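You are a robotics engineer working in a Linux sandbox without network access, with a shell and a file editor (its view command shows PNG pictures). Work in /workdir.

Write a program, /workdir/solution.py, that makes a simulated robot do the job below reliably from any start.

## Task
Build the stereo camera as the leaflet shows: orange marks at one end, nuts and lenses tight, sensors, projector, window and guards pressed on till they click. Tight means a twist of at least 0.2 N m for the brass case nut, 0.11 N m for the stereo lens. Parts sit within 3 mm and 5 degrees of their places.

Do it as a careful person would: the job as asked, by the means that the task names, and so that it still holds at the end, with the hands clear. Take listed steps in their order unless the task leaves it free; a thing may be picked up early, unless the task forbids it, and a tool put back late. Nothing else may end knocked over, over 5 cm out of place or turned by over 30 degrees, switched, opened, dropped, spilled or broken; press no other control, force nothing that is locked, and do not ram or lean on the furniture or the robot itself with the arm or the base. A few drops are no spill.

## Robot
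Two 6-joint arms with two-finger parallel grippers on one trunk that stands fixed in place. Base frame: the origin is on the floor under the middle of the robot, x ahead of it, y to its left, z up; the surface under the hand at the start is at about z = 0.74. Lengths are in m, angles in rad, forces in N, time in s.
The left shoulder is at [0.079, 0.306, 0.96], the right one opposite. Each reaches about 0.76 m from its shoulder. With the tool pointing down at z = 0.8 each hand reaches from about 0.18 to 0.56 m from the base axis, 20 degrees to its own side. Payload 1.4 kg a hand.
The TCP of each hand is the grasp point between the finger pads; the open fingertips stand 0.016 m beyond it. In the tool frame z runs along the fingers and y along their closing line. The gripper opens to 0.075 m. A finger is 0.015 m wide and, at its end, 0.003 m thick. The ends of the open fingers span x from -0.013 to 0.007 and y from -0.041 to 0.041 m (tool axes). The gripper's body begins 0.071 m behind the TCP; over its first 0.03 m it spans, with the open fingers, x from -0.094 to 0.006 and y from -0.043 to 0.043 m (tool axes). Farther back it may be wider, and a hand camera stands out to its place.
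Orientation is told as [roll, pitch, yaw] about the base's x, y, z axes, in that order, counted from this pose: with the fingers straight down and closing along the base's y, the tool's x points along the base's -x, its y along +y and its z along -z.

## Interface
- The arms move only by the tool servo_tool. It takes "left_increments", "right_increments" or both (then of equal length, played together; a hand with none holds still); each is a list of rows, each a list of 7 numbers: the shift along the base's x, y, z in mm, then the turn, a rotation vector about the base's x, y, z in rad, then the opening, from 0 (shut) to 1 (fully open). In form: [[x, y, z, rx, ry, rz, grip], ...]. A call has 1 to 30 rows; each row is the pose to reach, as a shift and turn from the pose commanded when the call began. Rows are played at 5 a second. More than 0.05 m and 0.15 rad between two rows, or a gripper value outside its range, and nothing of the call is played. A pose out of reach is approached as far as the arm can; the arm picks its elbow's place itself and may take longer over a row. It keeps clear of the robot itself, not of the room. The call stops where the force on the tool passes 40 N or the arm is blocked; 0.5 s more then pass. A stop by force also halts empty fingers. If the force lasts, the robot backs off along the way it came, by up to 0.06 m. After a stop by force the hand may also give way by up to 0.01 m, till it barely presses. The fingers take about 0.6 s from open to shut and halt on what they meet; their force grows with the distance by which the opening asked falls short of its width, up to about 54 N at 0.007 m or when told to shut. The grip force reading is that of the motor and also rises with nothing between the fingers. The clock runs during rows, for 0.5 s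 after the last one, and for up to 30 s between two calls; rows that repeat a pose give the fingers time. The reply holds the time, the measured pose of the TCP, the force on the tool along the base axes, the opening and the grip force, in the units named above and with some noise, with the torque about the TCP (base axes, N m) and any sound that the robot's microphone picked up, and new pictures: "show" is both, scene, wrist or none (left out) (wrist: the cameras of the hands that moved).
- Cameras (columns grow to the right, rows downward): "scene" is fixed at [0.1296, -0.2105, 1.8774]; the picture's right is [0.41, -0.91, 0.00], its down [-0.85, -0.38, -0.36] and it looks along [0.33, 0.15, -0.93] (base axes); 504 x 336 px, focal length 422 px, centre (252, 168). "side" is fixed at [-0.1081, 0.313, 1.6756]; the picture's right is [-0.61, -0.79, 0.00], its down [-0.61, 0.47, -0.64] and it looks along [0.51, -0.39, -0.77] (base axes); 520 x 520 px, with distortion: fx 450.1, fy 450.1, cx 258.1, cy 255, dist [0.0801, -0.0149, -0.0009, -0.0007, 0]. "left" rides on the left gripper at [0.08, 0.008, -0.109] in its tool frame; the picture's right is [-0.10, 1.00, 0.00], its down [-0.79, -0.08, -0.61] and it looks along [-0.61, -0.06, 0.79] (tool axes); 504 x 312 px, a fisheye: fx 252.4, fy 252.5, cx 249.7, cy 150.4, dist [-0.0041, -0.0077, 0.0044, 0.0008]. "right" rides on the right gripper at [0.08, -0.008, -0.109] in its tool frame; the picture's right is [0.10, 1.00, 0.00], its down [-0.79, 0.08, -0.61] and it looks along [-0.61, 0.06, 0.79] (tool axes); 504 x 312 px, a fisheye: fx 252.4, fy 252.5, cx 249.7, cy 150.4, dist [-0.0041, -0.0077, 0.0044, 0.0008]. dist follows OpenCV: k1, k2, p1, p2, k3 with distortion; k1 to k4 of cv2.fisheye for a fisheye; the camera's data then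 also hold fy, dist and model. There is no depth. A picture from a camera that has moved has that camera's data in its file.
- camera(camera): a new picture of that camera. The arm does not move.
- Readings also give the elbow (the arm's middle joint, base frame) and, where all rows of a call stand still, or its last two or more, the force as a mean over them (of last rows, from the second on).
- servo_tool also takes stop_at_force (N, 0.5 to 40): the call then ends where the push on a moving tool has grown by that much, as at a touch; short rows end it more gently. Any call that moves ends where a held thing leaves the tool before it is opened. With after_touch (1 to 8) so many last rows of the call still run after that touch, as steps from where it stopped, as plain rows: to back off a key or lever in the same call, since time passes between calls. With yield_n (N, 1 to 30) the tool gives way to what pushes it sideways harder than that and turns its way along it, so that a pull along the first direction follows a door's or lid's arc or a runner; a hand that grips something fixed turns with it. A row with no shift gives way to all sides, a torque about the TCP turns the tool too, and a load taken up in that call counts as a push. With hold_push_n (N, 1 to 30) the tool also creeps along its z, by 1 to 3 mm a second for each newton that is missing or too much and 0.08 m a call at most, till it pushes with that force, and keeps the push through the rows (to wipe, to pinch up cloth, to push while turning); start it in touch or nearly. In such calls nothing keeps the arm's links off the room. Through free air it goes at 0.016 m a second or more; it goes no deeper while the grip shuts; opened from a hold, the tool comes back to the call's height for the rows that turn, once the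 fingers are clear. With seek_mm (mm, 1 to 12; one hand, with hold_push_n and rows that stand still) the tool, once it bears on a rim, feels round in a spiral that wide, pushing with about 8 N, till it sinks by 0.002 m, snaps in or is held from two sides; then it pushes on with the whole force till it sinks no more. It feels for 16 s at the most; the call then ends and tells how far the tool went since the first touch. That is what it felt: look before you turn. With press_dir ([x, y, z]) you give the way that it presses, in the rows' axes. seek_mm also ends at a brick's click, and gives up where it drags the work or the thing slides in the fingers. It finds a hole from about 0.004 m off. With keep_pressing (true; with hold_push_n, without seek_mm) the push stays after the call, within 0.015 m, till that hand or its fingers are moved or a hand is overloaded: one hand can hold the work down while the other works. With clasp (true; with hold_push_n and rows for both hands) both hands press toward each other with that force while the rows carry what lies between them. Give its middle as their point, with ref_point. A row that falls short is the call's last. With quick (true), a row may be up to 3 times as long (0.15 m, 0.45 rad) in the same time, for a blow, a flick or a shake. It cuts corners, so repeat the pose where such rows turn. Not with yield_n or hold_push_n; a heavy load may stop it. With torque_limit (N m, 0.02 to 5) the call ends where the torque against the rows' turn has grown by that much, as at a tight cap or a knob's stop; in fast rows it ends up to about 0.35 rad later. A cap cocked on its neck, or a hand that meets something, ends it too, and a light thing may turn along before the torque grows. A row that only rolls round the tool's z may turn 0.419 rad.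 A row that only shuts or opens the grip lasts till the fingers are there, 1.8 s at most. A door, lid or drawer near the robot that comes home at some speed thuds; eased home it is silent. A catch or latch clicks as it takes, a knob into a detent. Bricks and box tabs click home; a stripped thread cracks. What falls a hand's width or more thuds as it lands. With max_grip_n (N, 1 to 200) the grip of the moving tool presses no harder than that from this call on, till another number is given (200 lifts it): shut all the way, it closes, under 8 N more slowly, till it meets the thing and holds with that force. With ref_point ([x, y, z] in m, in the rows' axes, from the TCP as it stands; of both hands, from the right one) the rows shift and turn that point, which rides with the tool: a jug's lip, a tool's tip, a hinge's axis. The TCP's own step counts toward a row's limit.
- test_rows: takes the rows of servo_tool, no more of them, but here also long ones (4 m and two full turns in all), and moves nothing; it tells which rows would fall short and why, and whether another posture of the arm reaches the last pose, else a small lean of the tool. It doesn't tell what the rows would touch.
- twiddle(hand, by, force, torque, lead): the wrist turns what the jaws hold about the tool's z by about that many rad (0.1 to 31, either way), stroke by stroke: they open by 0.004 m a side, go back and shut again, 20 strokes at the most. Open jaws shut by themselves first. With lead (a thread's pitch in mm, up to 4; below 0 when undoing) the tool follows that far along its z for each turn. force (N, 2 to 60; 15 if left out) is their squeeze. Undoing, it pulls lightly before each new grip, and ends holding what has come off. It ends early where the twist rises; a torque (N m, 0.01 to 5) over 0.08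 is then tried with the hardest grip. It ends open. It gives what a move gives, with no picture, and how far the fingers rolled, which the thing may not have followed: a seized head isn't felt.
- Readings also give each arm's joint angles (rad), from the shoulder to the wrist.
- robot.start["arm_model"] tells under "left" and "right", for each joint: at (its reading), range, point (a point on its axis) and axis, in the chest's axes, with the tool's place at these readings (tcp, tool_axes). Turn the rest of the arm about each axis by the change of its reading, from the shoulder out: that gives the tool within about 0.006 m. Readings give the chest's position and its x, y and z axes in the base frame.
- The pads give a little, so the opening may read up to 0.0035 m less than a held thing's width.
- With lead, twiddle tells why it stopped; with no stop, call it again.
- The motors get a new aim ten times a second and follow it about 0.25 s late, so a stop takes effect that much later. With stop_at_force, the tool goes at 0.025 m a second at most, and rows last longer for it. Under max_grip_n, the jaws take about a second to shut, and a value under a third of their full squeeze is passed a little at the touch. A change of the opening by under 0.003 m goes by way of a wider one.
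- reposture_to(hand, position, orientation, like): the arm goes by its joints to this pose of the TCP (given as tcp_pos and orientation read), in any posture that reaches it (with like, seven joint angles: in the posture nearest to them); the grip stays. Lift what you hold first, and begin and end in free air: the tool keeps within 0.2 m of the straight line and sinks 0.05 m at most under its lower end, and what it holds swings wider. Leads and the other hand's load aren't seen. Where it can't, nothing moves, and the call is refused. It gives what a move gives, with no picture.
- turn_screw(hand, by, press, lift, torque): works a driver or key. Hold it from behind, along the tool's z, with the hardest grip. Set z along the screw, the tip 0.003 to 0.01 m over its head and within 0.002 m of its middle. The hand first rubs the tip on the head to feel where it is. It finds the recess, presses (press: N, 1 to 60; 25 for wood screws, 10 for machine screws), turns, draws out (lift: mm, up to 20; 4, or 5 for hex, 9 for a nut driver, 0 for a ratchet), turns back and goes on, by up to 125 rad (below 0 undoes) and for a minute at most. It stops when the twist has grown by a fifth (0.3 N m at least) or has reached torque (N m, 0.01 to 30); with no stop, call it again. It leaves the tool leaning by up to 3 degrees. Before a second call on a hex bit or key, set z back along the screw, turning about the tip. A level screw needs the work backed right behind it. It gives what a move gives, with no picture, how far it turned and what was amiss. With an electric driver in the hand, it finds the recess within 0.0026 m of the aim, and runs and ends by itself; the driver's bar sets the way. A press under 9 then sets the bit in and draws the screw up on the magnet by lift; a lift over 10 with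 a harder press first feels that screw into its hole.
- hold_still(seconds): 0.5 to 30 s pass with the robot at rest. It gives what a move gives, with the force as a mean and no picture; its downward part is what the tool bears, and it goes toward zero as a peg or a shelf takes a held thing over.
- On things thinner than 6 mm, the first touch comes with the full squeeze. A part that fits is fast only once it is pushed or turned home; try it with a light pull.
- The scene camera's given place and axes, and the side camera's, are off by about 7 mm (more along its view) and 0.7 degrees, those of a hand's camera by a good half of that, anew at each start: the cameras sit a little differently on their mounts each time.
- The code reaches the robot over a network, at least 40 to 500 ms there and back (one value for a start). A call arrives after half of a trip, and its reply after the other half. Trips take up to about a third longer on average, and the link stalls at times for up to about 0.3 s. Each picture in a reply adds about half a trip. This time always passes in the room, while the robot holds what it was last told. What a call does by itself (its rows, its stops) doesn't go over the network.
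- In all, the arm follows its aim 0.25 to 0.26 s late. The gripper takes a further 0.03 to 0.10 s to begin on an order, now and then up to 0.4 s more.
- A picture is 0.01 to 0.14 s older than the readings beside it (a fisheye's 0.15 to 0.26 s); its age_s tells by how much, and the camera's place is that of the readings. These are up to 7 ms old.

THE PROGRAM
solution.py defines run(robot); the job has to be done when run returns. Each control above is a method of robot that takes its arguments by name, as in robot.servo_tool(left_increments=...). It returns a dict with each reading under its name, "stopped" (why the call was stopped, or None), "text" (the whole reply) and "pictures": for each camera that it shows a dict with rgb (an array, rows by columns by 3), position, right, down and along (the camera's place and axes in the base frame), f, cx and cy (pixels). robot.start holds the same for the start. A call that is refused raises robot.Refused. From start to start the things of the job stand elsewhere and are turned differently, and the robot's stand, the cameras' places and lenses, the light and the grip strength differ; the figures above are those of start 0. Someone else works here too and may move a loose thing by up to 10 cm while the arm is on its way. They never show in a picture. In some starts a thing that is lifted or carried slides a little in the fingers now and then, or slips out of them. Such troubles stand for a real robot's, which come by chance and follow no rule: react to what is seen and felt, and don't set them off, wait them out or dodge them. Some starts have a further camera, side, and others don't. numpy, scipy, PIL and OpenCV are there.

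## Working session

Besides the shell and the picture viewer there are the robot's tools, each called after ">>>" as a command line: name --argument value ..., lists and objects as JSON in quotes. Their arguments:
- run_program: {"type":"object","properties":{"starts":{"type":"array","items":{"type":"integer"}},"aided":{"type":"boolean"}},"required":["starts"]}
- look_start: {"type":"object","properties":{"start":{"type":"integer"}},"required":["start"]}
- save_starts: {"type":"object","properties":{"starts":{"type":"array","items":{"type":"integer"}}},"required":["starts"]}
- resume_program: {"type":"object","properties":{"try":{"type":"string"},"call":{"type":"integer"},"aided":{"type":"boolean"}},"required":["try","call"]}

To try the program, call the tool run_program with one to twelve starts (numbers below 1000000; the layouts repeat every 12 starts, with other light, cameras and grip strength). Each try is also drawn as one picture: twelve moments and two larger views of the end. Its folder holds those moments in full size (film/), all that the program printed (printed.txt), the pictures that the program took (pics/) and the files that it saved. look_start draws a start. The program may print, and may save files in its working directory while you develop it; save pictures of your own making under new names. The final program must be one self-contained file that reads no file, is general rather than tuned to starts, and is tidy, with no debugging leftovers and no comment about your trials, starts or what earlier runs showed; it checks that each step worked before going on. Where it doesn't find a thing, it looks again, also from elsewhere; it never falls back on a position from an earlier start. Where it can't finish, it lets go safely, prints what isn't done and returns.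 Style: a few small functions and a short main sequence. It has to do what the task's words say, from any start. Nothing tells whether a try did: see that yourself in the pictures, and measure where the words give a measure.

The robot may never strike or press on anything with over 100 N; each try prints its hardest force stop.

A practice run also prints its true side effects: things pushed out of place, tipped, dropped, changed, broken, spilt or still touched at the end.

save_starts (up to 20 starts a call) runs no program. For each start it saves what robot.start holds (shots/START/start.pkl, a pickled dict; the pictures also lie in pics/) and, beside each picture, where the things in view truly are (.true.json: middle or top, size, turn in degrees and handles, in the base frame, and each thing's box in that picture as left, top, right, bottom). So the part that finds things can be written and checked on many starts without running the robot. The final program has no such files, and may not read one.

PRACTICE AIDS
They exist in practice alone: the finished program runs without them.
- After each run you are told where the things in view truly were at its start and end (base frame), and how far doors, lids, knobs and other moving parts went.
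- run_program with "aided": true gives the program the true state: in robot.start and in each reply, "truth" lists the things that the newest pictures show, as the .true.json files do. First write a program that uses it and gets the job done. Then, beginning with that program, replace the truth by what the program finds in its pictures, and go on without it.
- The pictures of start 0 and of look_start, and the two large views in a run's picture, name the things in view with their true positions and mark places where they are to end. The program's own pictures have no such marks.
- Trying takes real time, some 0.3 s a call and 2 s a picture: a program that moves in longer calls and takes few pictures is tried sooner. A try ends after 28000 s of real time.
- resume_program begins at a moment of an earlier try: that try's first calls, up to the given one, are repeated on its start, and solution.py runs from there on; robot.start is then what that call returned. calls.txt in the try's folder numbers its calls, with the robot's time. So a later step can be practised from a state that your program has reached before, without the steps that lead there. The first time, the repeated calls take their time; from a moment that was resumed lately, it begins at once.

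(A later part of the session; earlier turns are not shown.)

```bash
cd /workdir; cat dev/src/a_geometry.py dev/src/b_shapes.py dev/src/c_vision.py
```

```text
"""Builds the stereo camera of the leaflet with two soft arms, guided by their hand cameras."""
import collections
import contextlib
import itertools
import math
import re

import cv2
import numpy as np
from scipy.linalg import block_diag
from scipy.spatial.transform import Rotation

MM = 0.001
TABLE_Z = 0.74
SIDE = {"left": 1, "right": -1}
UP = np.array([0.0, 0.0, 1.0])
FULL_OPENING = 0.075


class Trouble(Exception):
    """Something didn't work out; another try may mend it."""


class Moved(Trouble):
    """Things don't lie as they were believed to."""


class Slipped(Trouble):
    """A held part has left the fingers."""


# ---------------------------------------------------------------- poses

def rotation(vector):
    return cv2.Rodrigues(np.asarray(vector, float))[0]


def rotation_vector(R):
    return Rotation.from_matrix(R).as_rotvec()


def pose(R, position):
    T = np.eye(4)
    T[:3, :3], T[:3, 3] = R, position
    return T


def upright(position, yaw=0.0):
    return pose(rotation(UP * yaw), position)


def shifted(T, shift):
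    T = T.copy()
    T[..., :3, 3] += shift
    return T


def inverse(T):
    return pose(T[:3, :3].T, -T[:3, :3].T @ T[:3, 3])


def apply(T, points):
    return np.asarray(points) @ T[:3, :3].T + T[:3, 3]


def twist(step):
    return pose(rotation(step[3:]), step[:3])


def untwist(T):
    return np.r_[T[:3, 3], rotation_vector(T[:3, :3])]


def adjoint(T):
    """Carries a small motion (shift, turn) from T's own frame to the outer one."""
    R = T[:3, :3]
    return np.block([[R, np.cross(T[:3, 3], R.T).T], [np.zeros((3, 3)), R]])


def yaw_of(T):
    return math.atan2(T[1, 0], T[0, 0])


def lean_of(T):
    return math.acos(np.clip(T[2, 2], -1, 1))


def wrapped(angle, period=2 * math.pi):
    return (angle + period / 2) % period - period / 2


def difference(A, B):
    """The shift and turn, in the base's axes, that lead from pose A to pose B."""
    return np.r_[B[:3, 3] - A[:3, 3], rotation_vector(B[:3, :3] @ A[:3, :3].T)]


def stepped(T, step):
    return pose(rotation(step[3:]) @ T[:3, :3], T[:3, 3] + step[:3])


def slid(T, toward):
    """The pose that comes nearest to another by sliding and turning on the level."""
    return stepped(T, difference(T, toward) * [1, 1, 0, 0, 0, 1])


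def tool_pose(position, yaw, tilt):
    """Fingers down, then tilted away from the hand camera about their level closing line."""
    yaw, tilt = np.broadcast_arrays(yaw, tilt)
    c, s, ct, st = np.cos(yaw), np.sin(yaw), np.cos(tilt), np.sin(tilt)
    T = np.zeros(yaw.shape + (4, 4))
    T[..., :3, 0] = np.stack([-c * ct, -s * ct, -st], -1)
    T[..., :3, 1] = np.stack([-s, c, 0 * c], -1)
    T[..., :3, 2] = np.stack([c * st, s * st, -ct], -1)
    T[..., 3, 3] = 1
    return shifted(T, position)


# ---------------------------------------------------------------- the arms' kinematics

JOINT_LOW = np.array([-2.56, -1.51, 0.33, -1.51, 0.06, -2.03])
JOINT_HIGH = np.array([3.0, 2.04, 3.03, 1.51, 3.08, 2.03])
JOINT_MARGIN = np.array([0.1, 0.1, 0, 0.16, 0.1, 0.1])  # by this much a joint may meet its end before it reads so
JOINT_HOME = np.array([0, 0, 1, 1, 1, 0]) * math.pi / 2
JOINT_POINTS = np.array([[0, 0, 0], [20, 0, 0], [20, 0, 264], [265, 0, 324], [265, 0, 250], [265, 0, 250]]) * MM
UPPER_ARM, FOREARM, STRAIGHT_ELBOW = 0.264, math.hypot(0.245, 0.06), math.atan2(0.06, 0.245)
TOOL_DOWN = np.diag([-1.0, 1.0, -1.0])


def shoulder(hand):
    return np.array([0.06, 0.3 * SIDE[hand], 0.96])


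def bearing(hand, position):
    """The direction in which the arm reaches out to a position."""
    offset = position - shoulder(hand)
    return math.atan2(offset[1], offset[0])


def forward(hand, joints):
    """The tool's pose, and the small motion that each joint gives it."""
    side = SIDE[hand]
    axes = np.array([[0, 0, -side], [0, 1, 0], [0, 1, 0], [0, 1, 0], [side, 0, 0], [0, 0, side]], float)
    T, points, turned_axes = upright(shoulder(hand)), [], []
    for point, axis, angle in zip(JOINT_POINTS, axes, joints - JOINT_HOME):
        points.append(apply(T, point))
        turned_axes.append(T[:3, :3] @ axis)
        R = rotation(axis * angle)
        T = T @ pose(R, point - R @ point)
    return T @ pose(TOOL_DOWN, [0.221, 0, 0.0837]), np.hstack([np.cross(points, turned_axes), turned_axes]).T


def backward(hand, T):
    """Joint angles for one or many tool poses; the elbow is straight where they lie too far."""
    side, x, z = SIDE[hand], T[..., :3, 0], T[..., :3, 2]
    wrist = T[..., :3, 3] - 0.1663 * z - 0.044 * x - shoulder(hand)
    swing = np.arctan2(wrist[..., 1], wrist[..., 0])
    c, s = np.cos(swing), np.sin(swing)
    tilt = np.arctan2(z[..., 0] * c + z[..., 1] * s, -z[..., 2])
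    out = wrist[..., 0] * c + wrist[..., 1] * s - 0.02 - 0.074 * np.sin(tilt)
    up = wrist[..., 2] + 0.074 * np.cos(tilt)
    cosine = (out ** 2 + up ** 2 - UPPER_ARM ** 2 - FOREARM ** 2) / (2 * UPPER_ARM * FOREARM)
    bend = np.arccos(np.clip(cosine, -1, 1))
    lift = np.arctan2(out, up) - np.arctan2(FOREARM * np.sin(bend), UPPER_ARM + FOREARM * np.cos(bend))
    elbow = bend + STRAIGHT_ELBOW
    sway = math.pi / 2 + side * np.arcsin(np.clip(z[..., 1] * c - z[..., 0] * s, -1, 1))
    sway_axis = np.stack([c * np.cos(tilt), s * np.cos(tilt), np.sin(tilt)], -1)
    roll = side * np.arctan2((np.cross(sway_axis, x) * z).sum(-1), -(sway_axis * x).sum(-1))
    return np.stack([-side * swing, lift, elbow, math.pi - tilt - lift - elbow, sway, roll], -1)


# ---------------------------------------------------------------- what the things look like

TABLE_GREY, BEIGE, BLACK, LILAC = (165, 165, 165), (215, 212, 200), (45, 45, 48), (135, 135, 165)
ORANGE, GREEN, BLUE, RED = (225, 110, 50), (45, 110, 60), (20, 70, 140), (205, 40, 35)
GOLD, CREAM, STEEL, WHITE = (200, 160, 55), (205, 198, 175), (180, 180, 180), (200, 200, 195)
STUD_X, LENS_X, SINK_X = 116, 62, 30


def box(x, y, half_x, half_y, bottom, top, colour, edges="tbs"):
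    """Sizes in mm; edges names those worth looking for: top, bottom, sides."""
    return False, (x, y, half_x, half_y, bottom, top), colour, edges


def cylinder(x, radius, bottom, top, colour, edges="tbs"):
    return True, (x, 0, radius, radius, bottom, top), colour, edges


def disc(x, radius, height, colour):
    return cylinder(x, radius, height, height + 0.05, colour, "t")


class Model:
    """A thing as upright boxes and cylinders, with the origin in the middle of its foot."""

    def __init__(self, *shapes):
        rounds, sizes, colours, self.edge_kinds = zip(*shapes)
        self.round, self.colour = np.array(rounds), np.array(colours, float)
        self.middle, self.half, self.heights = np.split(np.array(sizes) * MM, 3, axis=1)
        self.extent = (np.abs(self.middle) + self.half).max(0)
        self.height = self.heights.max()
        self.radius = math.hypot(*self.extent, self.height / 2)
        self.rims = [self._rim(i) for i in range(len(shapes))]
        self.outline = np.array([[*point, z] for (rim, _), heights in zip(self.rims, self.heights) for point in rim[::4] for z in heights])
        levels = [MM] if self.extent[0] > 0.1 else [MM, self.height]
        self.footprint = np.array(list(itertools.product(*(np.linspace(-e, e, int(e / 0.006) + 2) for e in self.extent), levels)))

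    def middle_at(self, T):
        return apply(T, UP * self.height / 2)

    def resting(self, quarters, yaw=0.0):
        """Its pose over the origin when it stands (0), lies on its side (1) or is upside down (2)."""
        R = rotation(UP * yaw) @ rotation([0, quarters * math.pi / 2, 0])
        return pose(R, UP * (self.extent[0] if quarters == 1 else self.height / 2) - R @ UP * self.height / 2)

    def _rim(self, i):
        half = self.half[i]
        if self.round[i]:
            angles = np.linspace(0, 2 * math.pi, max(16, int(half[0] * 4700)), endpoint=False)
            c, s = np.cos(angles), np.sin(angles)
            return self.middle[i] + half * np.c_[c, s], np.c_[-s, c]
        points, directions = [], []
        for along, sign in itertools.product(np.eye(2), (-1, 1)):
            length = half @ along
            steps = np.linspace(-1, 1, int(np.clip(length / MM, 3, 60))) * max(length - 1.5 * MM, length / 2)
            points.append(self.middle[i] + np.outer(steps, along) + sign * half * (1 - along))
            directions.append(np.tile(along, (len(steps), 1)))
        return np.vstack(points), np.vstack(directions)

    def _posts(self, i, eye):
        if not self.round[i]:
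            return self.middle[i] + self.half[i] * np.array([[1, 1], [1, -1], [-1, 1], [-1, -1]])
        x, y = eye[:2] - self.middle[i]
        angles = math.atan2(y, x) + np.array([1, -1]) * math.acos(min(1, self.half[i, 0] / math.hypot(x, y, 1e-9)))
        return self.middle[i] + self.half[i] * np.c_[np.cos(angles), np.sin(angles)]

    def edges(self, eye):
        """Points on the edges, the edges' directions and the shapes that they belong to."""
        rows = []
        for i, (kinds, (bottom, top), (rim, along)) in enumerate(zip(self.edge_kinds, self.heights, self.rims)):
            ones = np.ones(len(rim))
            rows += [np.c_[rim, z * ones, along, 0 * ones, i * ones] for k, z in (("t", top), ("b", bottom)) if k in kinds]
            if "s" in kinds:
                levels = np.linspace(bottom, top, max(2, int((top - bottom) * 750)) + 2)[1:-1]
                rows.append([[*post, z, *UP, i] for post in self._posts(i, eye) for z in levels])
        rows = np.vstack(rows)
        return rows[:, :3], rows[:, 3:6], rows[:, 6].astype(int)

    def cast(self, eye, rays):
        """For each ray the depth (9 for a miss), the shape, whether on its side, and the colour hit."""
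        rays = np.where(np.abs(rays) < 1e-9, 1e-9, rays)
        low, high = ((z - eye[2]) / rays[:, 2:] for z in self.heights.T)
        offset = self.middle - eye[:2]
        (mid_x, span_x), (mid_y, span_y) = (
            (offset[:, k] / rays[:, k, None], self.half[:, k] / np.abs(rays[:, k, None])) for k in (0, 1))
        flat, toward = (rays[:, :2] ** 2).sum(1, keepdims=True), rays[:, :2] @ offset.T
        square = toward ** 2 - flat * ((offset ** 2).sum(1) - self.half[:, 0] ** 2)
        root = np.sqrt(np.maximum(square, 0))
        enter = np.where(self.round, np.where(square > 0, (toward - root) / flat, 9), np.maximum(mid_x - span_x, mid_y - span_y))
        leave = np.where(self.round, (toward + root) / flat, np.minimum(mid_x + span_x, mid_y + span_y))
        depth = np.maximum(enter, np.minimum(low, high))
        depth = np.where((depth > 0) & (depth <= np.minimum(leave, np.maximum(low, high))), depth, 9)
        first = np.arange(len(rays)), depth.argmin(1)
        hit = depth[first] < 9
        on_side = hit & (enter[first] == depth[first])
        colour = np.where(hit[:, None], self.colour[first[1]] * np.where(on_side, 0.7, 1)[:, None], TABLE_GREY)
        return depth[first], np.where(hit, first[1], -1), on_side, colour

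    def distance(self, points):
        """How far points lie from the thing; below zero inside it."""
        offset = np.abs(points[..., None, :2] - self.middle)
        beside = np.where(self.round, np.hypot(offset[..., 0], offset[..., 1]) - self.half[:, 0], (offset - self.half).max(-1))
        z = points[..., None, 2]
        return np.maximum(beside, np.maximum(z - self.heights[:, 1], self.heights[:, 0] - z)).min(-1)


ENDS = (-1, 1)
LONG_KINDS = ("plate", "shell", "board")
CORNERS = list(itertools.product(ENDS, ENDS))
MODELS = {
    "plate": Model(
        box(0, 0, 153.6, 39.5, 0, 6, BEIGE, "t"), box(0, 0, 132, 28, 6.4, 14.3, BLACK),
        box(0, 0, 94.8, 13.75, 14.3, 17.3, LILAC, "t"), box(-105.1, 0, 6.75, 23.8, 14.3, 14.5, ORANGE, "t"),
        *[cylinder(e * STUD_X, 6.6, 14.3, 17.1, STEEL, "t") for e in ENDS],
        *[cylinder(e * STUD_X, 3, 17.1, 60, (130, 130, 130), "s") for e in ENDS],
        *[box(e * 123.5, f * 32.3, 9, 3.3, 6, 12.2, BEIGE, "t") for e, f in CORNERS],
        *[box(e * 136.4, f * 26, 3.3, 9.6, 6, 12.2, BEIGE, "t") for e, f in CORNERS]),
    "board": Model(
        box(0, 0, 125, 22, 0.8, 2, GREEN, "tb"), box(-102.8, 0, 6.4, 22, 2, 2.1, ORANGE, "t"),
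        *[box(x, 0, half, half, 2, 7.3, CREAM, "t") for x, half in ((0, 7.6), (-LENS_X, 5.6), (LENS_X, 5.6))],
        *[box(e * SINK_X, 0, 7.8, 14, 2, 18, (125, 125, 128), "s") for e in ENDS]),
    "shell": Model(
        box(0, 0, 132, 28, 1, 30.5, BLUE), box(-96.5, 0, 6.4, 24.7, 30.5, 30.7, ORANGE, "t"),
        *[cylinder(e * LENS_X, 17.4, 30.5, 38, STEEL, "t") for e in ENDS],
        *[disc(e * LENS_X, 12.9, 38, (50, 60, 80)) for e in ENDS]),
    "sensor": Model(
        box(0, 0, 13.8, 13.8, 0, 14.5, BLACK), box(0, 0, 8.9, 8.9, 14.5, 16.1, GOLD, "t"),
        box(0, 0, 6.5, 6.5, 16.1, 16.2, (70, 135, 140), "t")),
    "projector": Model(cylinder(0, 14.3, 0, 16.1, RED), cylinder(0, 8.2, 16.1, 18.7, RED, "t"), disc(0, 5.9, 19.1, (60, 60, 60))),
    "spacer": Model(cylinder(0, 6.9, 0, 20.9, WHITE), disc(0, 3.6, 20.9, (70, 68, 60))),
    "nut": Model(cylinder(0, 11.8, 5.3, 14.7, GOLD), cylinder(0, 8.3, 0, 5.3, GOLD, "bs"), disc(0, 3.2, 14.7, (90, 65, 15))),
    "window": Model(cylinder(0, 14, 4.8, 16, BLACK), cylinder(0, 8.7, 0, 4.8, BLACK, "bs"), disc(0, 13, 16.8, (130, 90, 95))),
    "lens": Model(cylinder(0, 15, 5.7, 39, BLACK), cylinder(0, 11.5, 0, 5.7, (110, 110, 110), "bs"), disc(0, 13.8, 39.5, (95, 95, 105))),
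    "guard": Model(
        cylinder(0, 21, 0, 45.2, (200, 200, 200), "bs"), cylinder(0, 21, 45.2, 47.9, (55, 55, 55), "tb"),
        disc(0, 14.5, 48.1, (100, 100, 100))),
}

# One finger's outline in the tool frame, y counted from its pad: down the outer side, round the tip, up the inner side.
FINGER = np.array([
    [6.6, 16.5, -32.8], [6.7, 10.2, -17.7], [6.6, 7.5, -10.7], [6.6, 4.7, 5.4], [6.8, 2.6, 16], [6, 0, 16],
    [-4.1, 0, 15.8], [-15.1, 0, 4.4], [-24.9, 0.5, -6.5], [-44.6, 1.8, -28.3]]) * MM
PAD = np.array([-2.5, 0, 10]) * MM  # where the pads bear
FINGER_ROOT = np.array([[-90, 2, -71], [6.6, 0, -75], [6.6, 30, -75], [6.6, 29, -58]]) * MM


def on_both_fingers(points, opening):
    one = points + [0, opening / 2, 0]
    return np.stack([one, one * [1, -1, 1]])


# ---------------------------------------------------------------- pictures

# Edge points of a model, their pixels and normals, the colour step across them, and whether that may be reversed.
Edges = collections.namedtuple("Edges", "points pixels normals contrast either_way")


class Picture:
    """One picture with its lens, and a mask of where the hand's own fingers are in the way."""

    def __init__(self, data, camera):
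        self.rgb, self.camera, self.lens = data["rgb"], camera, data.get("dist")
        self.fisheye = data.get("model") == "fisheye"
        self.focal, self.centre = np.array([data["f"], data.get("fy", data["f"])]), np.array([data["cx"], data["cy"]])
        self.light = cv2.GaussianBlur((self.rgb / np.float32(160)) ** 2, (0, 0), 0.6)
        self.hidden = np.zeros(self.rgb.shape[:2], np.uint8)

    def _spread(self, value):
        """The lens's radial distortion at an angle (fisheye) or a radius."""
        k, square = self.lens, value ** 2
        if k is None:
            return 1.0
        return 1 + square * (k[0] + square * (k[1] + square * (k[2] + square * k[3] if self.fisheye else k[4])))

    def project(self, points):
        """Pixels of points that are given in the camera's frame."""
        radius = np.hypot(points[..., :1], points[..., 1:2]) + 1e-12
        angle = np.arctan2(radius, points[..., 2:])
        value = angle if self.fisheye else np.tan(np.minimum(angle, 1.0))
        return points[..., :2] / radius * value * self._spread(value) * self.focal + self.centre

    def rays(self, pixels):
        flat = (np.asarray(pixels, float) - self.centre) / self.focal
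        value = radius = np.linalg.norm(flat, axis=-1, keepdims=True) + 1e-12
        for _ in range(5):
            value = radius / self._spread(value)
        angle = value if self.fisheye else np.arctan(value)
        return np.concatenate([flat / radius * np.sin(angle), np.cos(angle)], -1)

    def hide_fingers(self, opening):
        tool = inverse(self.camera.local)
        for outline in on_both_fingers(np.vstack([FINGER, FINGER_ROOT]), opening):
            ring = np.linspace(outline, np.roll(outline, 1, 0), 6).reshape(-1, 3)
            cv2.fillConvexPoly(self.hidden, cv2.convexHull(self.project(apply(tool, ring)).round().astype(np.int32)), 1)
        self.hidden[235:, 130:370] = 1
        self.hidden = cv2.dilate(self.hidden, np.ones((5, 5)))

    def shows(self, pixels):
        rows, columns = self.hidden.shape
        x, y = pixels.round().astype(int).T
        inside = (x > 3) & (x < columns - 4) & (y > 3) & (y < rows - 4)
        return inside & (self.hidden[y * inside, x * inside] == 0)

    def normals(self, T, points, directions):
        pixels = self.project(apply(T, points))
        along = self.project(apply(T, points + directions * 1e-4)) - pixels
        return pixels, along[:, ::-1] * [-1, 1] / (np.linalg.norm(along, axis=1, keepdims=True) + 1e-12)

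    def sensitivity(self, T, points):
        """The points' pixels, and how these move with a small motion of the thing at T."""
        pixels = self.project(apply(T, points))
        return pixels, np.stack([self.project(apply(T @ twist(e * 1e-5), points)) - pixels for e in np.eye(6)], -1) / 1e-5

    def find_edges(self, edges, reach):
        """Along each normal, the offset and strength of the nearest step of the expected colour."""
        steps = np.arange(-reach - 1, reach + 1.01, 0.5)
        places = (edges.pixels[:, None] + steps[:, None] * edges.normals[:, None]).astype(np.float32)
        profile = cv2.remap(self.light, places, None, cv2.INTER_CUBIC, borderMode=cv2.BORDER_REPLICATE)
        profile = 80 * (profile * edges.contrast[:, None] / np.sqrt(np.abs(profile.mean((1, 2), keepdims=True)) + 0.02)).sum(2)
        slope, steps = profile[:, 2:] - profile[:, :-2], steps[2:-2]
        slope[edges.either_way] = np.abs(slope[edges.either_way])
        before, here, after = slope[:, :-2], slope[:, 1:-1], slope[:, 2:]
        merit = np.where((here >= before) & (here > after) & (here > 4), np.sqrt(np.abs(here)) * np.exp(-(steps / reach) ** 2), 0)
        best = np.arange(len(merit)), merit.argmax(1)
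        fraction = (before - after)[best] / np.minimum((before - 2 * here + after)[best], -1e-6)
        return steps[best[1]] + np.clip(fraction / 4, -0.5, 0.5), here[best] * (merit[best] > 0)

    def search(self, edges, reach, turns):
        """The edges' pixels after the shift and turn that lay them best on the picture."""
        _, pixels, normals, contrast, either_way = edges
        smooth = cv2.GaussianBlur(self.rgb.astype(np.float32), (0, 0), 1.2)
        gradient = np.stack([cv2.Sobel(smooth, -1, 1, 0, scale=1 / 8), cv2.Sobel(smooth, -1, 0, 1, scale=1 / 8)], 2)
        gradient[self.hidden > 0] = 0
        some = np.linspace(0, len(pixels) - 1, min(len(pixels), 200)).astype(int)
        grid = np.arange(-reach, reach + 0.1, 2)
        shifts, middle = np.stack(np.meshgrid(grid, grid), -1).reshape(-1, 1, 2), pixels.mean(0)
        best_score, best = -1, pixels
        for turn in turns:
            R = rotation(UP * turn)[:2, :2]
            turned, across = (pixels - middle) @ R.T + middle, normals[some] @ R.T
            x, y = np.moveaxis((turned[some] + shifts).round().astype(int).clip(0, np.array(smooth.shape[1::-1]) - 1), -1, 0)
            gx, gy = np.einsum("snkc,nc->ksn", gradient[y, x], contrast[some].astype(np.float32))
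            edge = gx * across[:, 0] + gy * across[:, 1]
            edge = np.maximum(np.where(either_way[some], np.abs(edge), edge) - np.abs(gx * across[:, 1] - gy * across[:, 0]), 0)
            scores = (edge / (edge + 6)).mean(1)
            if scores.max() > best_score:
                best_score, best = scores.max(), turned + shifts[scores.argmax()]
        return best


def visible_edges(picture, model, T, others):
    """The model's edges that show with some contrast when it is at T in the camera's frame."""
    eye = inverse(T)[:3, 3]
    points, directions, owners = model.edges(eye)
    pixels, normals = picture.normals(T, points, directions)
    points, directions, pixels, normals, owners = (a[picture.shows(pixels)] for a in (points, directions, pixels, normals, owners))
    rays = picture.rays(pixels + np.array([-0.15, 0.15, -1.6, 1.6])[:, None, None] * normals).reshape(-1, 3) @ T[:3, :3]
    depth, shape, on_side, colour = model.cast(eye, rays)
    for other, relative in others:
        other_depth, _, _, other_colour = other.cast(apply(relative, eye), rays @ relative[:3, :3].T)
        nearer = other_depth < depth
        depth[nearer], shape[nearer], on_side[nearer], colour[nearer] = other_depth[nearer], -1, False, other_colour[nearer]
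    depth, shape, on_side, colour = (a.reshape(4, len(points), *a.shape[1:]) for a in (depth, shape, on_side, colour))
    step = colour[1] - colour[0]
    size = np.linalg.norm(step, axis=1)
    keep = ((size > 30) & (shape[:2] == owners).any(0)
            & (depth[:2].min(0) > np.linalg.norm(points - eye, axis=1) - 2 * MM - 4 * MM * directions[:, 2])
            & (np.linalg.norm(colour[2:] - colour[:2], axis=2).max(0) < 0.45 * size))
    hue = step[keep] - 0.5 * step[keep].mean(1, keepdims=True)
    return Edges(points[keep], pixels[keep], normals[keep], hue / np.linalg.norm(hue, axis=1, keepdims=True), size[keep] < 100)


def finger_edges(picture, opening, T):
    """The same for the two dark fingers of the hand that carries the camera."""
    counts = [10, 10, 8, 8, 3, 4, 6, 8, 10]
    outline = np.vstack([np.linspace(a, b, n + 2)[1:-1] for a, b, n in zip(FINGER, FINGER[1:], counts)])
    directions = on_both_fingers(np.repeat(np.diff(FINGER, axis=0), counts, 0), 0) * [[[1]], [[-1]]]
    points = on_both_fingers(outline, opening).reshape(-1, 3)
    pixels, normals = picture.normals(T, points, directions.reshape(-1, 3))
    return Edges(points, pixels, normals, np.full(points.shape, 3 ** -0.5), np.zeros(len(points), bool))


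class Match:
    """Lays a thing's edges on a picture, starting from an expected pose in the camera with this covariance."""

    def __init__(self, picture, edges_at, expected, covariance):
        self.picture, self.edges_at, self.expected, self.prior = picture, edges_at, expected, np.linalg.inv(covariance)
        self.T, self.count, self.score = expected, 0, 0.0
        edges = edges_at(expected)
        points, pixels = edges[:2]
        self.in_view = len(points)
        if self.in_view < 12:
            return
        motion = picture.sensitivity(expected, points)[1]
        doubt, twisting = (np.sqrt(np.einsum("nki,ij,nkj->n", m, covariance, m).mean()) for m in (motion, motion - motion.mean(0)))
        if doubt > 2.5:
            turn = min(0.1, 1.5 * twisting / np.linalg.norm(pixels.std(0)))
            turns = np.linspace(-turn, turn, 1 + 2 * min(3, int(turn * pixels.std(0).max() / 1.5))) * (turn * pixels.std(0).max() > 1.5)
            self._shift_onto(points, picture.search(edges, min(2 * round(doubt + 1), 40), turns))
        for reach in (4, 3, 2, 1.5, 1.5)[0 if doubt > 2.5 else 1:]:
            self._snap(reach)
        if doubt > 2.5 and self.score < 0.85 and self.in_view > 150:
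            first = vars(self).copy()
            for reach in (8, 6, 4, 3, 2, 1.5, 1.5):
                self._snap(reach)
            if self.count < 1.15 * first["count"] or self.score < first["score"] + 0.08:
                vars(self).update(first)

    def _solve(self, motion, misses, weights):
        self.information, pull = (motion.T * weights) @ motion, (motion.T * weights) @ misses
        step = np.linalg.solve(self.information + self.prior, pull - self.prior @ untwist(inverse(self.expected) @ self.T))
        self.T, self.pull = self.T @ twist(step), pull - self.information @ step

    def _shift_onto(self, points, targets):
        for _ in range(2):
            pixels, motion = self.picture.sensitivity(self.T, points)
            self._solve(motion.reshape(-1, 6), (targets - pixels).ravel(), 2 / len(points))

    def _snap(self, reach):
        edges = self.edges_at(self.T)
        points, pixels, normals = edges[:3]
        if len(points) < 12:
            self.count, self.score = 0, 0.0
            return
        offsets, strength = self.picture.find_edges(edges, reach)
        targets = pixels + offsets[:, None] * normals
        for _ in range(3):
            pixels, motion = self.picture.sensitivity(self.T, points)
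            misses = ((targets - pixels) * normals).sum(1)
            weights = 4 * strength / (strength + 10) / (1 + (misses / (0.3 * reach)) ** 2) ** (1 if reach > 2 else 2)
            self._solve((motion * normals[:, :, None]).sum(1), misses, weights)
        self.pixels, self.agrees = pixels, (strength > 0) & (np.abs(misses) < 0.8)
        self.points = points[self.agrees]
        self.count, self.score = self.agrees.sum(), self.agrees.mean()
```

```bash
cd /workdir; cat dev/src/d_belief.py dev/src/e_arm.py
```

```text
# ---------------------------------------------------------------- what is believed, and how surely

def spread(shift, turn, frame=np.eye(4)):
    """The covariance of a pose, from deviations in mm and mrad along and about the axes of a frame."""
    root = adjoint(frame) * np.r_[np.broadcast_to(shift, 3), np.broadcast_to(turn, 3)] * MM
    return root @ root.T


def on_table(shift, turn, T):
    """The same for a thing that can only slide and turn on the table."""
    return spread([shift, shift, 0.05], [0.2, 0.2, turn], pose(T[:3, :3].T, np.zeros(3)))


class Belief:
    """One Kalman filter over the arms' errors and the poses of the cameras and things."""

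    def __init__(self):
        self.members, self.covariance = [], np.zeros((0, 0))

    def add(self, member, doubt):
        size = len(self.covariance)
        self.members.append(member)
        self.covariance = block_diag(self.covariance, doubt)
        return np.arange(size, len(self.covariance))

    def remove(self, member):
        self.members.remove(member)
        self.covariance = np.delete(np.delete(self.covariance, member.span, 0), member.span, 1)
        for other in self.members:
            other.span = other.span - len(member.span) * (other.span > member.span[0])

    def loosen(self, span, doubt):
        self.covariance[np.ix_(span, span)] += doubt

    def rewrite(self, span, rows):
        """Makes these errors the given linear function of all errors."""
        self.covariance[span] = rows @ self.covariance
        self.covariance[:, span] = self.covariance @ rows.T

    def learn(self, rows, information, evidence):
        """Takes in a measurement of rows @ errors, given in information form."""
        linked = self.covariance @ rows.T
        gain = linked @ np.linalg.inv(np.eye(len(rows)) + information @ rows @ linked)
        self.covariance -= gain @ information @ linked.T
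        self.covariance = (self.covariance + self.covariance.T) / 2
        for member in self.members:
            member.correct(gain[member.span] @ evidence)

    def rows(self, frame):
        """How the errors move a frame, as a small motion in the base frame."""
        rows = np.zeros((6, len(self.covariance)))
        while frame is not None:
            rows[:, frame.span] = frame.sensitivity()
            frame = frame.parent
        return rows

    def relative_rows(self, frame, seen_from):
        return adjoint(inverse(frame.pose)) @ (self.rows(frame) - self.rows(seen_from))


class Thing:
    """A frame that stands on the table (no parent) or rides on a hand or on another thing."""

    def __init__(self, belief, kind, parent, local, doubt):
        self.belief, self.kind, self.model, self.parent, self.local = belief, kind, MODELS.get(kind), parent, local
        self.span, self.fast, self.looks = belief.add(self, doubt), kind == "plate", 0

    @property
    def pose(self):
        return self.local if self.parent is None else self.parent.pose @ self.local

    @property
    def position(self):
        return self.pose[:3, 3]

    @property
    def quarters(self):
        """By how many quarter turns the thing has fallen over."""
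        return round(lean_of(self.pose) / (math.pi / 2))

    @property
    def slack(self):
        """How the thing may have moved unnoticed: nudged on the table, slid between the pads, or not down on its seat."""
        if self.fast or not self.model:
            return spread(0, 0)
        if self.parent is None:
            return on_table(3, 30, self.pose)
        if isinstance(self.parent, Linkage):
            return self.in_pads(0.5, 60) + spread([0, 0, 4], 0, pose(self.pose[:3, :3].T, np.zeros(3)))
        return spread([2, 2, 3], 2 / max(self.model.radius, 0.03))

    def in_pads(self, shift, turn):
        """The covariance of a held thing that slides and turns between the pads. Only long things are seen to turn."""
        turns = [8, turn, 8] if self.kind in LONG_KINDS else 3
        return spread([shift, 0.2, shift], turns, inverse(self.local) @ upright(PAD))

    def sensitivity(self):
        return adjoint(self.pose)

    def correct(self, error):
        self.local = self.local @ twist(error)

    def loosen(self, doubt):
        self.belief.loosen(self.span, doubt)

    def put(self, parent, local, doubt):
        """Forgets where the thing was."""
        self.belief.rewrite(self.span, np.zeros((6, len(self.belief.covariance))))
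        self.parent, self.local, self.looks = parent, local, 0
        self.loosen(doubt)

    def hand_to(self, parent):
        """From now on the thing rides on this parent, from where it is."""
        self.belief.rewrite(self.span, self.belief.relative_rows(self, parent))
        self.parent, self.local = parent, self.pose if parent is None else inverse(parent.pose) @ self.pose


class Linkage:
    """Where an arm's tool truly is. Each joint has an offset, sag, backlash, give under load and a drifting rest,
    and the whole arm sits a little twisted on its shoulder."""

    parent = None
    USUAL_POSTURE = np.array([0, 1.2, 1.0, 0.7, 1.57, 0])
    DRIFT = spread(0.7, 2.5)

    def __init__(self, belief, hand, joints):
        self.belief, self.hand, self.joints = belief, hand, joints
        self.errors, self.last_way, self.strain = np.zeros((6, 6)), np.zeros(6), np.zeros(6)
        self.errors[3] = -0.06
        self.span = belief.add(self, block_diag(spread([20, 30, 30], 45), spread([2, 5, 5], 6), spread([2, 1, 1], 2),
                                                spread(40, 40), self.DRIFT, spread(10, 20)))
        self.correct(np.zeros(36))

    def _factors(self, joints, strain):
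        return 1, joints - self.USUAL_POSTURE, self.last_way, strain, 1

    def _joint_error(self, joints, strain=0):
        return sum(error * factor for error, factor in zip(self.errors, self._factors(joints, strain)))

    def correct(self, error):
        self.errors = self.errors + error.reshape(6, 6)
        mount = upright(shoulder(self.hand))
        self.base = mount @ twist(self.errors[5]) @ inverse(mount)
        tool, self.motions = forward(self.hand, self.joints + self._joint_error(self.joints, self.strain))
        self.pose = self.base @ tool

    def sensitivity(self):
        motions = adjoint(self.base) @ self.motions
        return np.hstack([motions * factor for factor in self._factors(self.joints, self.strain)]
                         + [adjoint(self.base @ upright(shoulder(self.hand)))])

    def read(self, joints, strain):
        change, self.joints, self.strain = joints - self.joints, joints, strain
        self.last_way = np.clip(self.last_way + change / 0.004, -1, 1)
        kept, span = math.exp(-np.linalg.norm(change) / 0.6), self.span[24:30]
        self.belief.rewrite(span, kept * np.eye(len(self.belief.covariance))[span])
        self.belief.loosen(span, self.DRIFT * (1 - kept ** 2))
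        self.errors[4] *= kept
        self.correct(np.zeros(36))

    def doubt(self):
        self.belief.loosen(self.span[24:30], 16 * self.DRIFT)

    def joints_for(self, T):
        """The readings at which the tool truly has one or many poses."""
        joints = backward(self.hand, inverse(self.base) @ T)
        return joints - self._joint_error(joints)


def overlap(camera, a, b):
    """Whether two things may cover each other in the camera's view."""
    views = [t.model.middle_at(t.pose) - camera.position for t in (a, b)]
    distances = np.linalg.norm(views, axis=1)
    widths = np.arcsin(np.minimum(1, np.array([a.model.radius, b.model.radius]) / distances))
    return math.acos(np.clip(views[0] @ views[1] / distances.prod(), -1, 1)) < widths.sum()


def picture_bias(match, factor):
    """Covariance of the error that blur and an imperfect model leave in a fitted pose; the factor is for its depth and turn."""
    middle, sizes = match.points.mean(0), 3 * match.points.std(0) + MM
    eye = inverse(match.T)[:3, 3] - middle
    pixel = np.linalg.norm(eye) / match.picture.focal[0]
    turns = 0.3 * factor * pixel / np.maximum(np.roll(sizes, 1), np.roll(sizes, 2))
    covariance = np.diag(np.r_[np.full(3, 0.2 * pixel), turns] ** 2)
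    covariance[:3, :3] += np.outer(eye, eye) * turns.min() ** 2
    return adjoint(upright(middle)) @ covariance @ adjoint(upright(middle)).T


def believe(match, thing, bias=None):
    """Takes a match in. Where it is too far off for the belief, the thing is taken to have moved within its slack."""
    belief, camera = thing.belief, match.picture.camera
    rows, miss = belief.relative_rows(thing, camera), untwist(inverse(thing.pose) @ camera.pose @ match.T)

    def weighed(factor):
        error = (picture_bias(match, factor) if bias is None else bias) + np.eye(6) * (0.05 * np.linalg.norm(miss[:3])) ** 2
        damping = np.linalg.inv(np.eye(6) + match.information @ error)
        return damping @ match.information, damping @ (match.pull + match.information @ miss)

    in_hand = thing.parent is camera.parent and thing.kind not in LONG_KINDS  # its picture, and so its error, is always the same
    information, evidence = weighed(3 if in_hand else 1)
    expected = rows @ belief.covariance @ rows.T + 1e-12 * np.eye(6)
    unmoved, moved = (evidence @ np.linalg.solve(np.linalg.inv(doubt) + information, evidence) for doubt in (expected, expected + thing.slack))
    thing.looks += 1
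    if moved - unmoved > 20:
        thing.loosen(thing.slack)
        thing.looks = 1
    belief.learn(rows, *weighed(3 * thing.looks if in_hand else 1))


def recognise(picture, thing, things):
    """Looks for a thing where it is believed to be, and learns from it. Returns how well it shows, or None if it is out of view."""
    belief, world = thing.belief, thing.pose
    T, rows = inverse(picture.camera.pose) @ world, belief.relative_rows(thing, picture.camera)
    others = [(other.model, inverse(other.pose) @ world) for other in things
              if other is not thing and overlap(picture.camera, thing, other)]

    def matched(slack):
        covariance = 3 * rows @ belief.covariance @ rows.T + spread(0.3, 2) + slack
        return Match(picture, lambda at: visible_edges(picture, thing.model, at, others), T, covariance)

    match = matched(thing.slack)
    if match.in_view < 20:
        return None
    if thing.parent is picture.camera.parent:
        unmoved = matched(0)
        match = match if match.score > max(0.7, unmoved.score + 0.1) and match.count > 1.15 * unmoved.count else unmoved
    if match.score < 0.55 or match.count < 18:
        return 0
    believe(match, thing)
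    return match.score


# ---------------------------------------------------------------- moving an arm

STIFFNESS = np.array([80, 80, 80, 10, 10, 10])  # of the joints, N m per rad
FRICTION = np.array([3, 8, 8, 8, 5, 5]) * MM  # how far each joint may rest off its command, rad
WEIGHTS = {"shell": 3.0, "board": 0.5}


def read_pose(reply, hand):
    R = Rotation.from_euler("xyz", reply[hand + "_orientation"]).as_matrix()
    return pose(R @ TOOL_DOWN, reply[hand + "_tcp_pos"])


def read_joints(reply, hand):
    fine = backward(hand, read_pose(reply, hand))
    coarse = np.delete(reply[hand + "_joint angles"], 2)
    return fine if np.abs(fine - coarse).max() < 0.01 else coarse


def camera_pose(data):
    U, _, V = np.linalg.svd(np.array([data["right"], data["down"], data["along"]], float).T)
    return pose(U @ V, data["position"])


def straight(A, B, shift=0.03, turn=0.12):
    """Poses from just after A to B, no farther apart than the given shift and turn."""
    step = difference(A, B)
    count = math.ceil(max(np.linalg.norm(step[:3]) / shift, np.linalg.norm(step[3:]) / turn, 1))
    return [stepped(A, step * k / count) for k in range(1, count + 1)]


def downward(point, force):
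    """A downward force at a point, as force and moment about the base's origin."""
    return np.r_[-force * UP, np.cross(point, -force * UP)]


def stance_of(hand, T):
    """A tool pose as x, y, z, yaw and tilt."""
    reach = bearing(hand, T[:3, 3])
    yaw = reach + wrapped(math.atan2(-T[0, 1], T[1, 1]) - reach)
    return np.r_[T[:3, 3], yaw, math.atan2(T[0, 2] * math.cos(yaw) + T[1, 2] * math.sin(yaw), -T[2, 2])]


def pose_of(stance):
    return tool_pose(stance[..., :3], stance[..., 3], stance[..., 4])


class Arm(Linkage):
    """An arm with its hand camera. Poses are true ones unless they are called commands."""

    def __init__(self, robot, belief, hand):
        super().__init__(belief, hand, read_joints(robot.start, hand))
        self.robot, self.opening, self.held, self.held_width = robot, FULL_OPENING, None, 0.0
        self.adrift = self.calibrated = self.clicked = False
        self.mishaps = []
        self.command = read_pose(robot.start, hand)
        self.take(robot.start)
        mount = inverse(self.reading) @ camera_pose(robot.start["pictures"][hand])
        self.camera = Thing(belief, "camera", self, mount, spread([2.5, 2.5, 5], 5))
        self.fingers = Thing(belief, "fingers", self, np.eye(4), spread(0, 0))

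    def take(self, reply):
        hand, self.reply = self.hand, reply
        self.reading, self.width = read_pose(reply, hand), reply[hand + "_gripper_width"]
        self.torque = reply[hand + "_wrist_torque"][2]
        joints = read_joints(reply, hand)
        self.lag = backward(hand, self.command) - joints
        self.read(joints, self.lag - np.clip(self.lag, -FRICTION, FRICTION))

    def command_for(self, T, push=0.0, torque=0.0):
        """The command that holds the tool and its load at T, pushing down and twisting about the vertical."""
        joints, load = self.joints_for(T), downward(apply(T, PAD), push) + np.r_[0, 0, 0, torque * UP]
        if self.held:
            load -= downward((T @ self.held.local)[:3, 3], WEIGHTS.get(self.held.kind, 0.25))
        return forward(self.hand, joints + load @ forward(self.hand, joints)[1] / STIFFNESS)[0]

    def play(self, commands, look=False, **options):
        """Plays commands, kept within the joints' ranges, and goes no further after a stop."""
        rows = [self.command]
        for command in commands:
            command = forward(self.hand, np.clip(backward(self.hand, command), JOINT_LOW, JOINT_HIGH))[0]
            rows += straight(rows[-1], command, 0.045, 0.42 if options.get("quick") else 0.14)
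        for first in range(1, len(rows), 30):
            steps = [difference(self.command, row) * [1000, 1000, 1000, 1, 1, 1] for row in rows[first:first + 30]]
            reply = self.robot.servo_tool(
                **{self.hand + "_increments": [[*step.tolist(), self.opening / FULL_OPENING] for step in steps]},
                show="wrist" if look and first + 30 >= len(rows) else "none", **options)
            cut_short = bool(reply["stopped"]) or "out of reach" in reply["text"]
            self.command = read_pose(reply, self.hand) if cut_short else rows[first:first + 30][-1]
            self.take(reply)
            self.adrift |= cut_short
            for sound in re.findall("snap|pop", reply.get("heard") or ""):
                self.clicked = sound == "snap"
            if self.held and self.width < self.held_width - 5 * MM:
                kind, self.held = self.held.kind, None
                raise Slipped(f"the {kind} slipped out of the fingers")
            if cut_short:
                break

    def find_command(self):
        """After a stop the command is known only roughly. Shaken free of friction, the arm shows where it is."""
        joints = backward(self.hand, self.command)
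        self.play([forward(self.hand, joints + size * FRICTION)[0] for size in np.repeat([-2, 1.5, -1, 0.5, 0], 2)])
        self.command, self.adrift = self.command_for(self.pose), False

    def follow(self, poses, rest=0, push=0.0, **options):
        commands = [self.command_for(T, push) for T in poses]
        self.play(commands + commands[-1:] * rest, **options)

    def glide(self, T, speed=0.1, rest=0, push=0.0, **options):
        goal = self.command_for(T, push)
        self.play(straight(self.command, goal, speed / 5) + [goal] * rest, **options)

    def nudge(self, step, speed=0.05, rest=1, **options):
        """Changes the command by a step, so that how far the soft joints lag behind it doesn't matter."""
        goal = stepped(self.command, step)
        self.play(straight(self.command, goal, speed / 5) + [goal] * rest, **options)

    def settle(self, goal, tolerance, tries=4, points=PAD[None]):
        """Edges up to a pose until these points of the tool are, sideways, within the tolerance of their places."""
        for _ in range(tries):
            misses = apply(goal(), points) - apply(self.pose, points)
            caught = np.linalg.norm(difference(self.command_for(self.pose), self.command)[:3]) > 0.015
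            if caught or np.abs(misses * [1, 1, 0.3]).max() < tolerance:
                break
            self.nudge(np.r_[misses.mean(0) * [0.7, 0.7, 0.3], difference(self.pose, goal())[3:] * [0.3, 0.3, 0.6]])

    def hold(self, thing, taking, leaving):
        """The jaws have closed on a thing and squared it up. By its symmetry, it counts as held in the leaving way."""
        pad = upright(PAD)
        slide = untwist(inverse(self.pose @ pad) @ thing.pose @ taking @ pad) * [1, 0, 1, 0, 1, 0]
        thing.put(self, pad @ twist(slide) @ inverse(leaving @ pad), 0)
        thing.loosen(thing.in_pads(1, 25))
        self.held, self.held_width = thing, self.width

    def set_opening(self, opening, rest=1, **options):
        self.opening = float(np.clip(opening, 0, FULL_OPENING))
        self.play([self.command] * rest, **options)

    def picture(self):
        shots = self.reply.get("pictures") or {}
        data = shots[self.hand] if self.hand in shots else self.robot.camera(camera=self.hand)["pictures"][self.hand]
        return Picture(data, self.camera)

    def calibrate_camera(self):
        """Finds how the camera sits on its mount from where the open fingers show."""
        picture, rows = self.picture(), self.belief.relative_rows(self.fingers, self.camera)
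        match = Match(picture, lambda T: finger_edges(picture, self.width, T), inverse(self.camera.local),
                      2 * rows @ self.belief.covariance @ rows.T)
        self.calibrated = match.score > 0.7
        if self.calibrated:
            believe(match, self.fingers, spread(0.1, 1))
```

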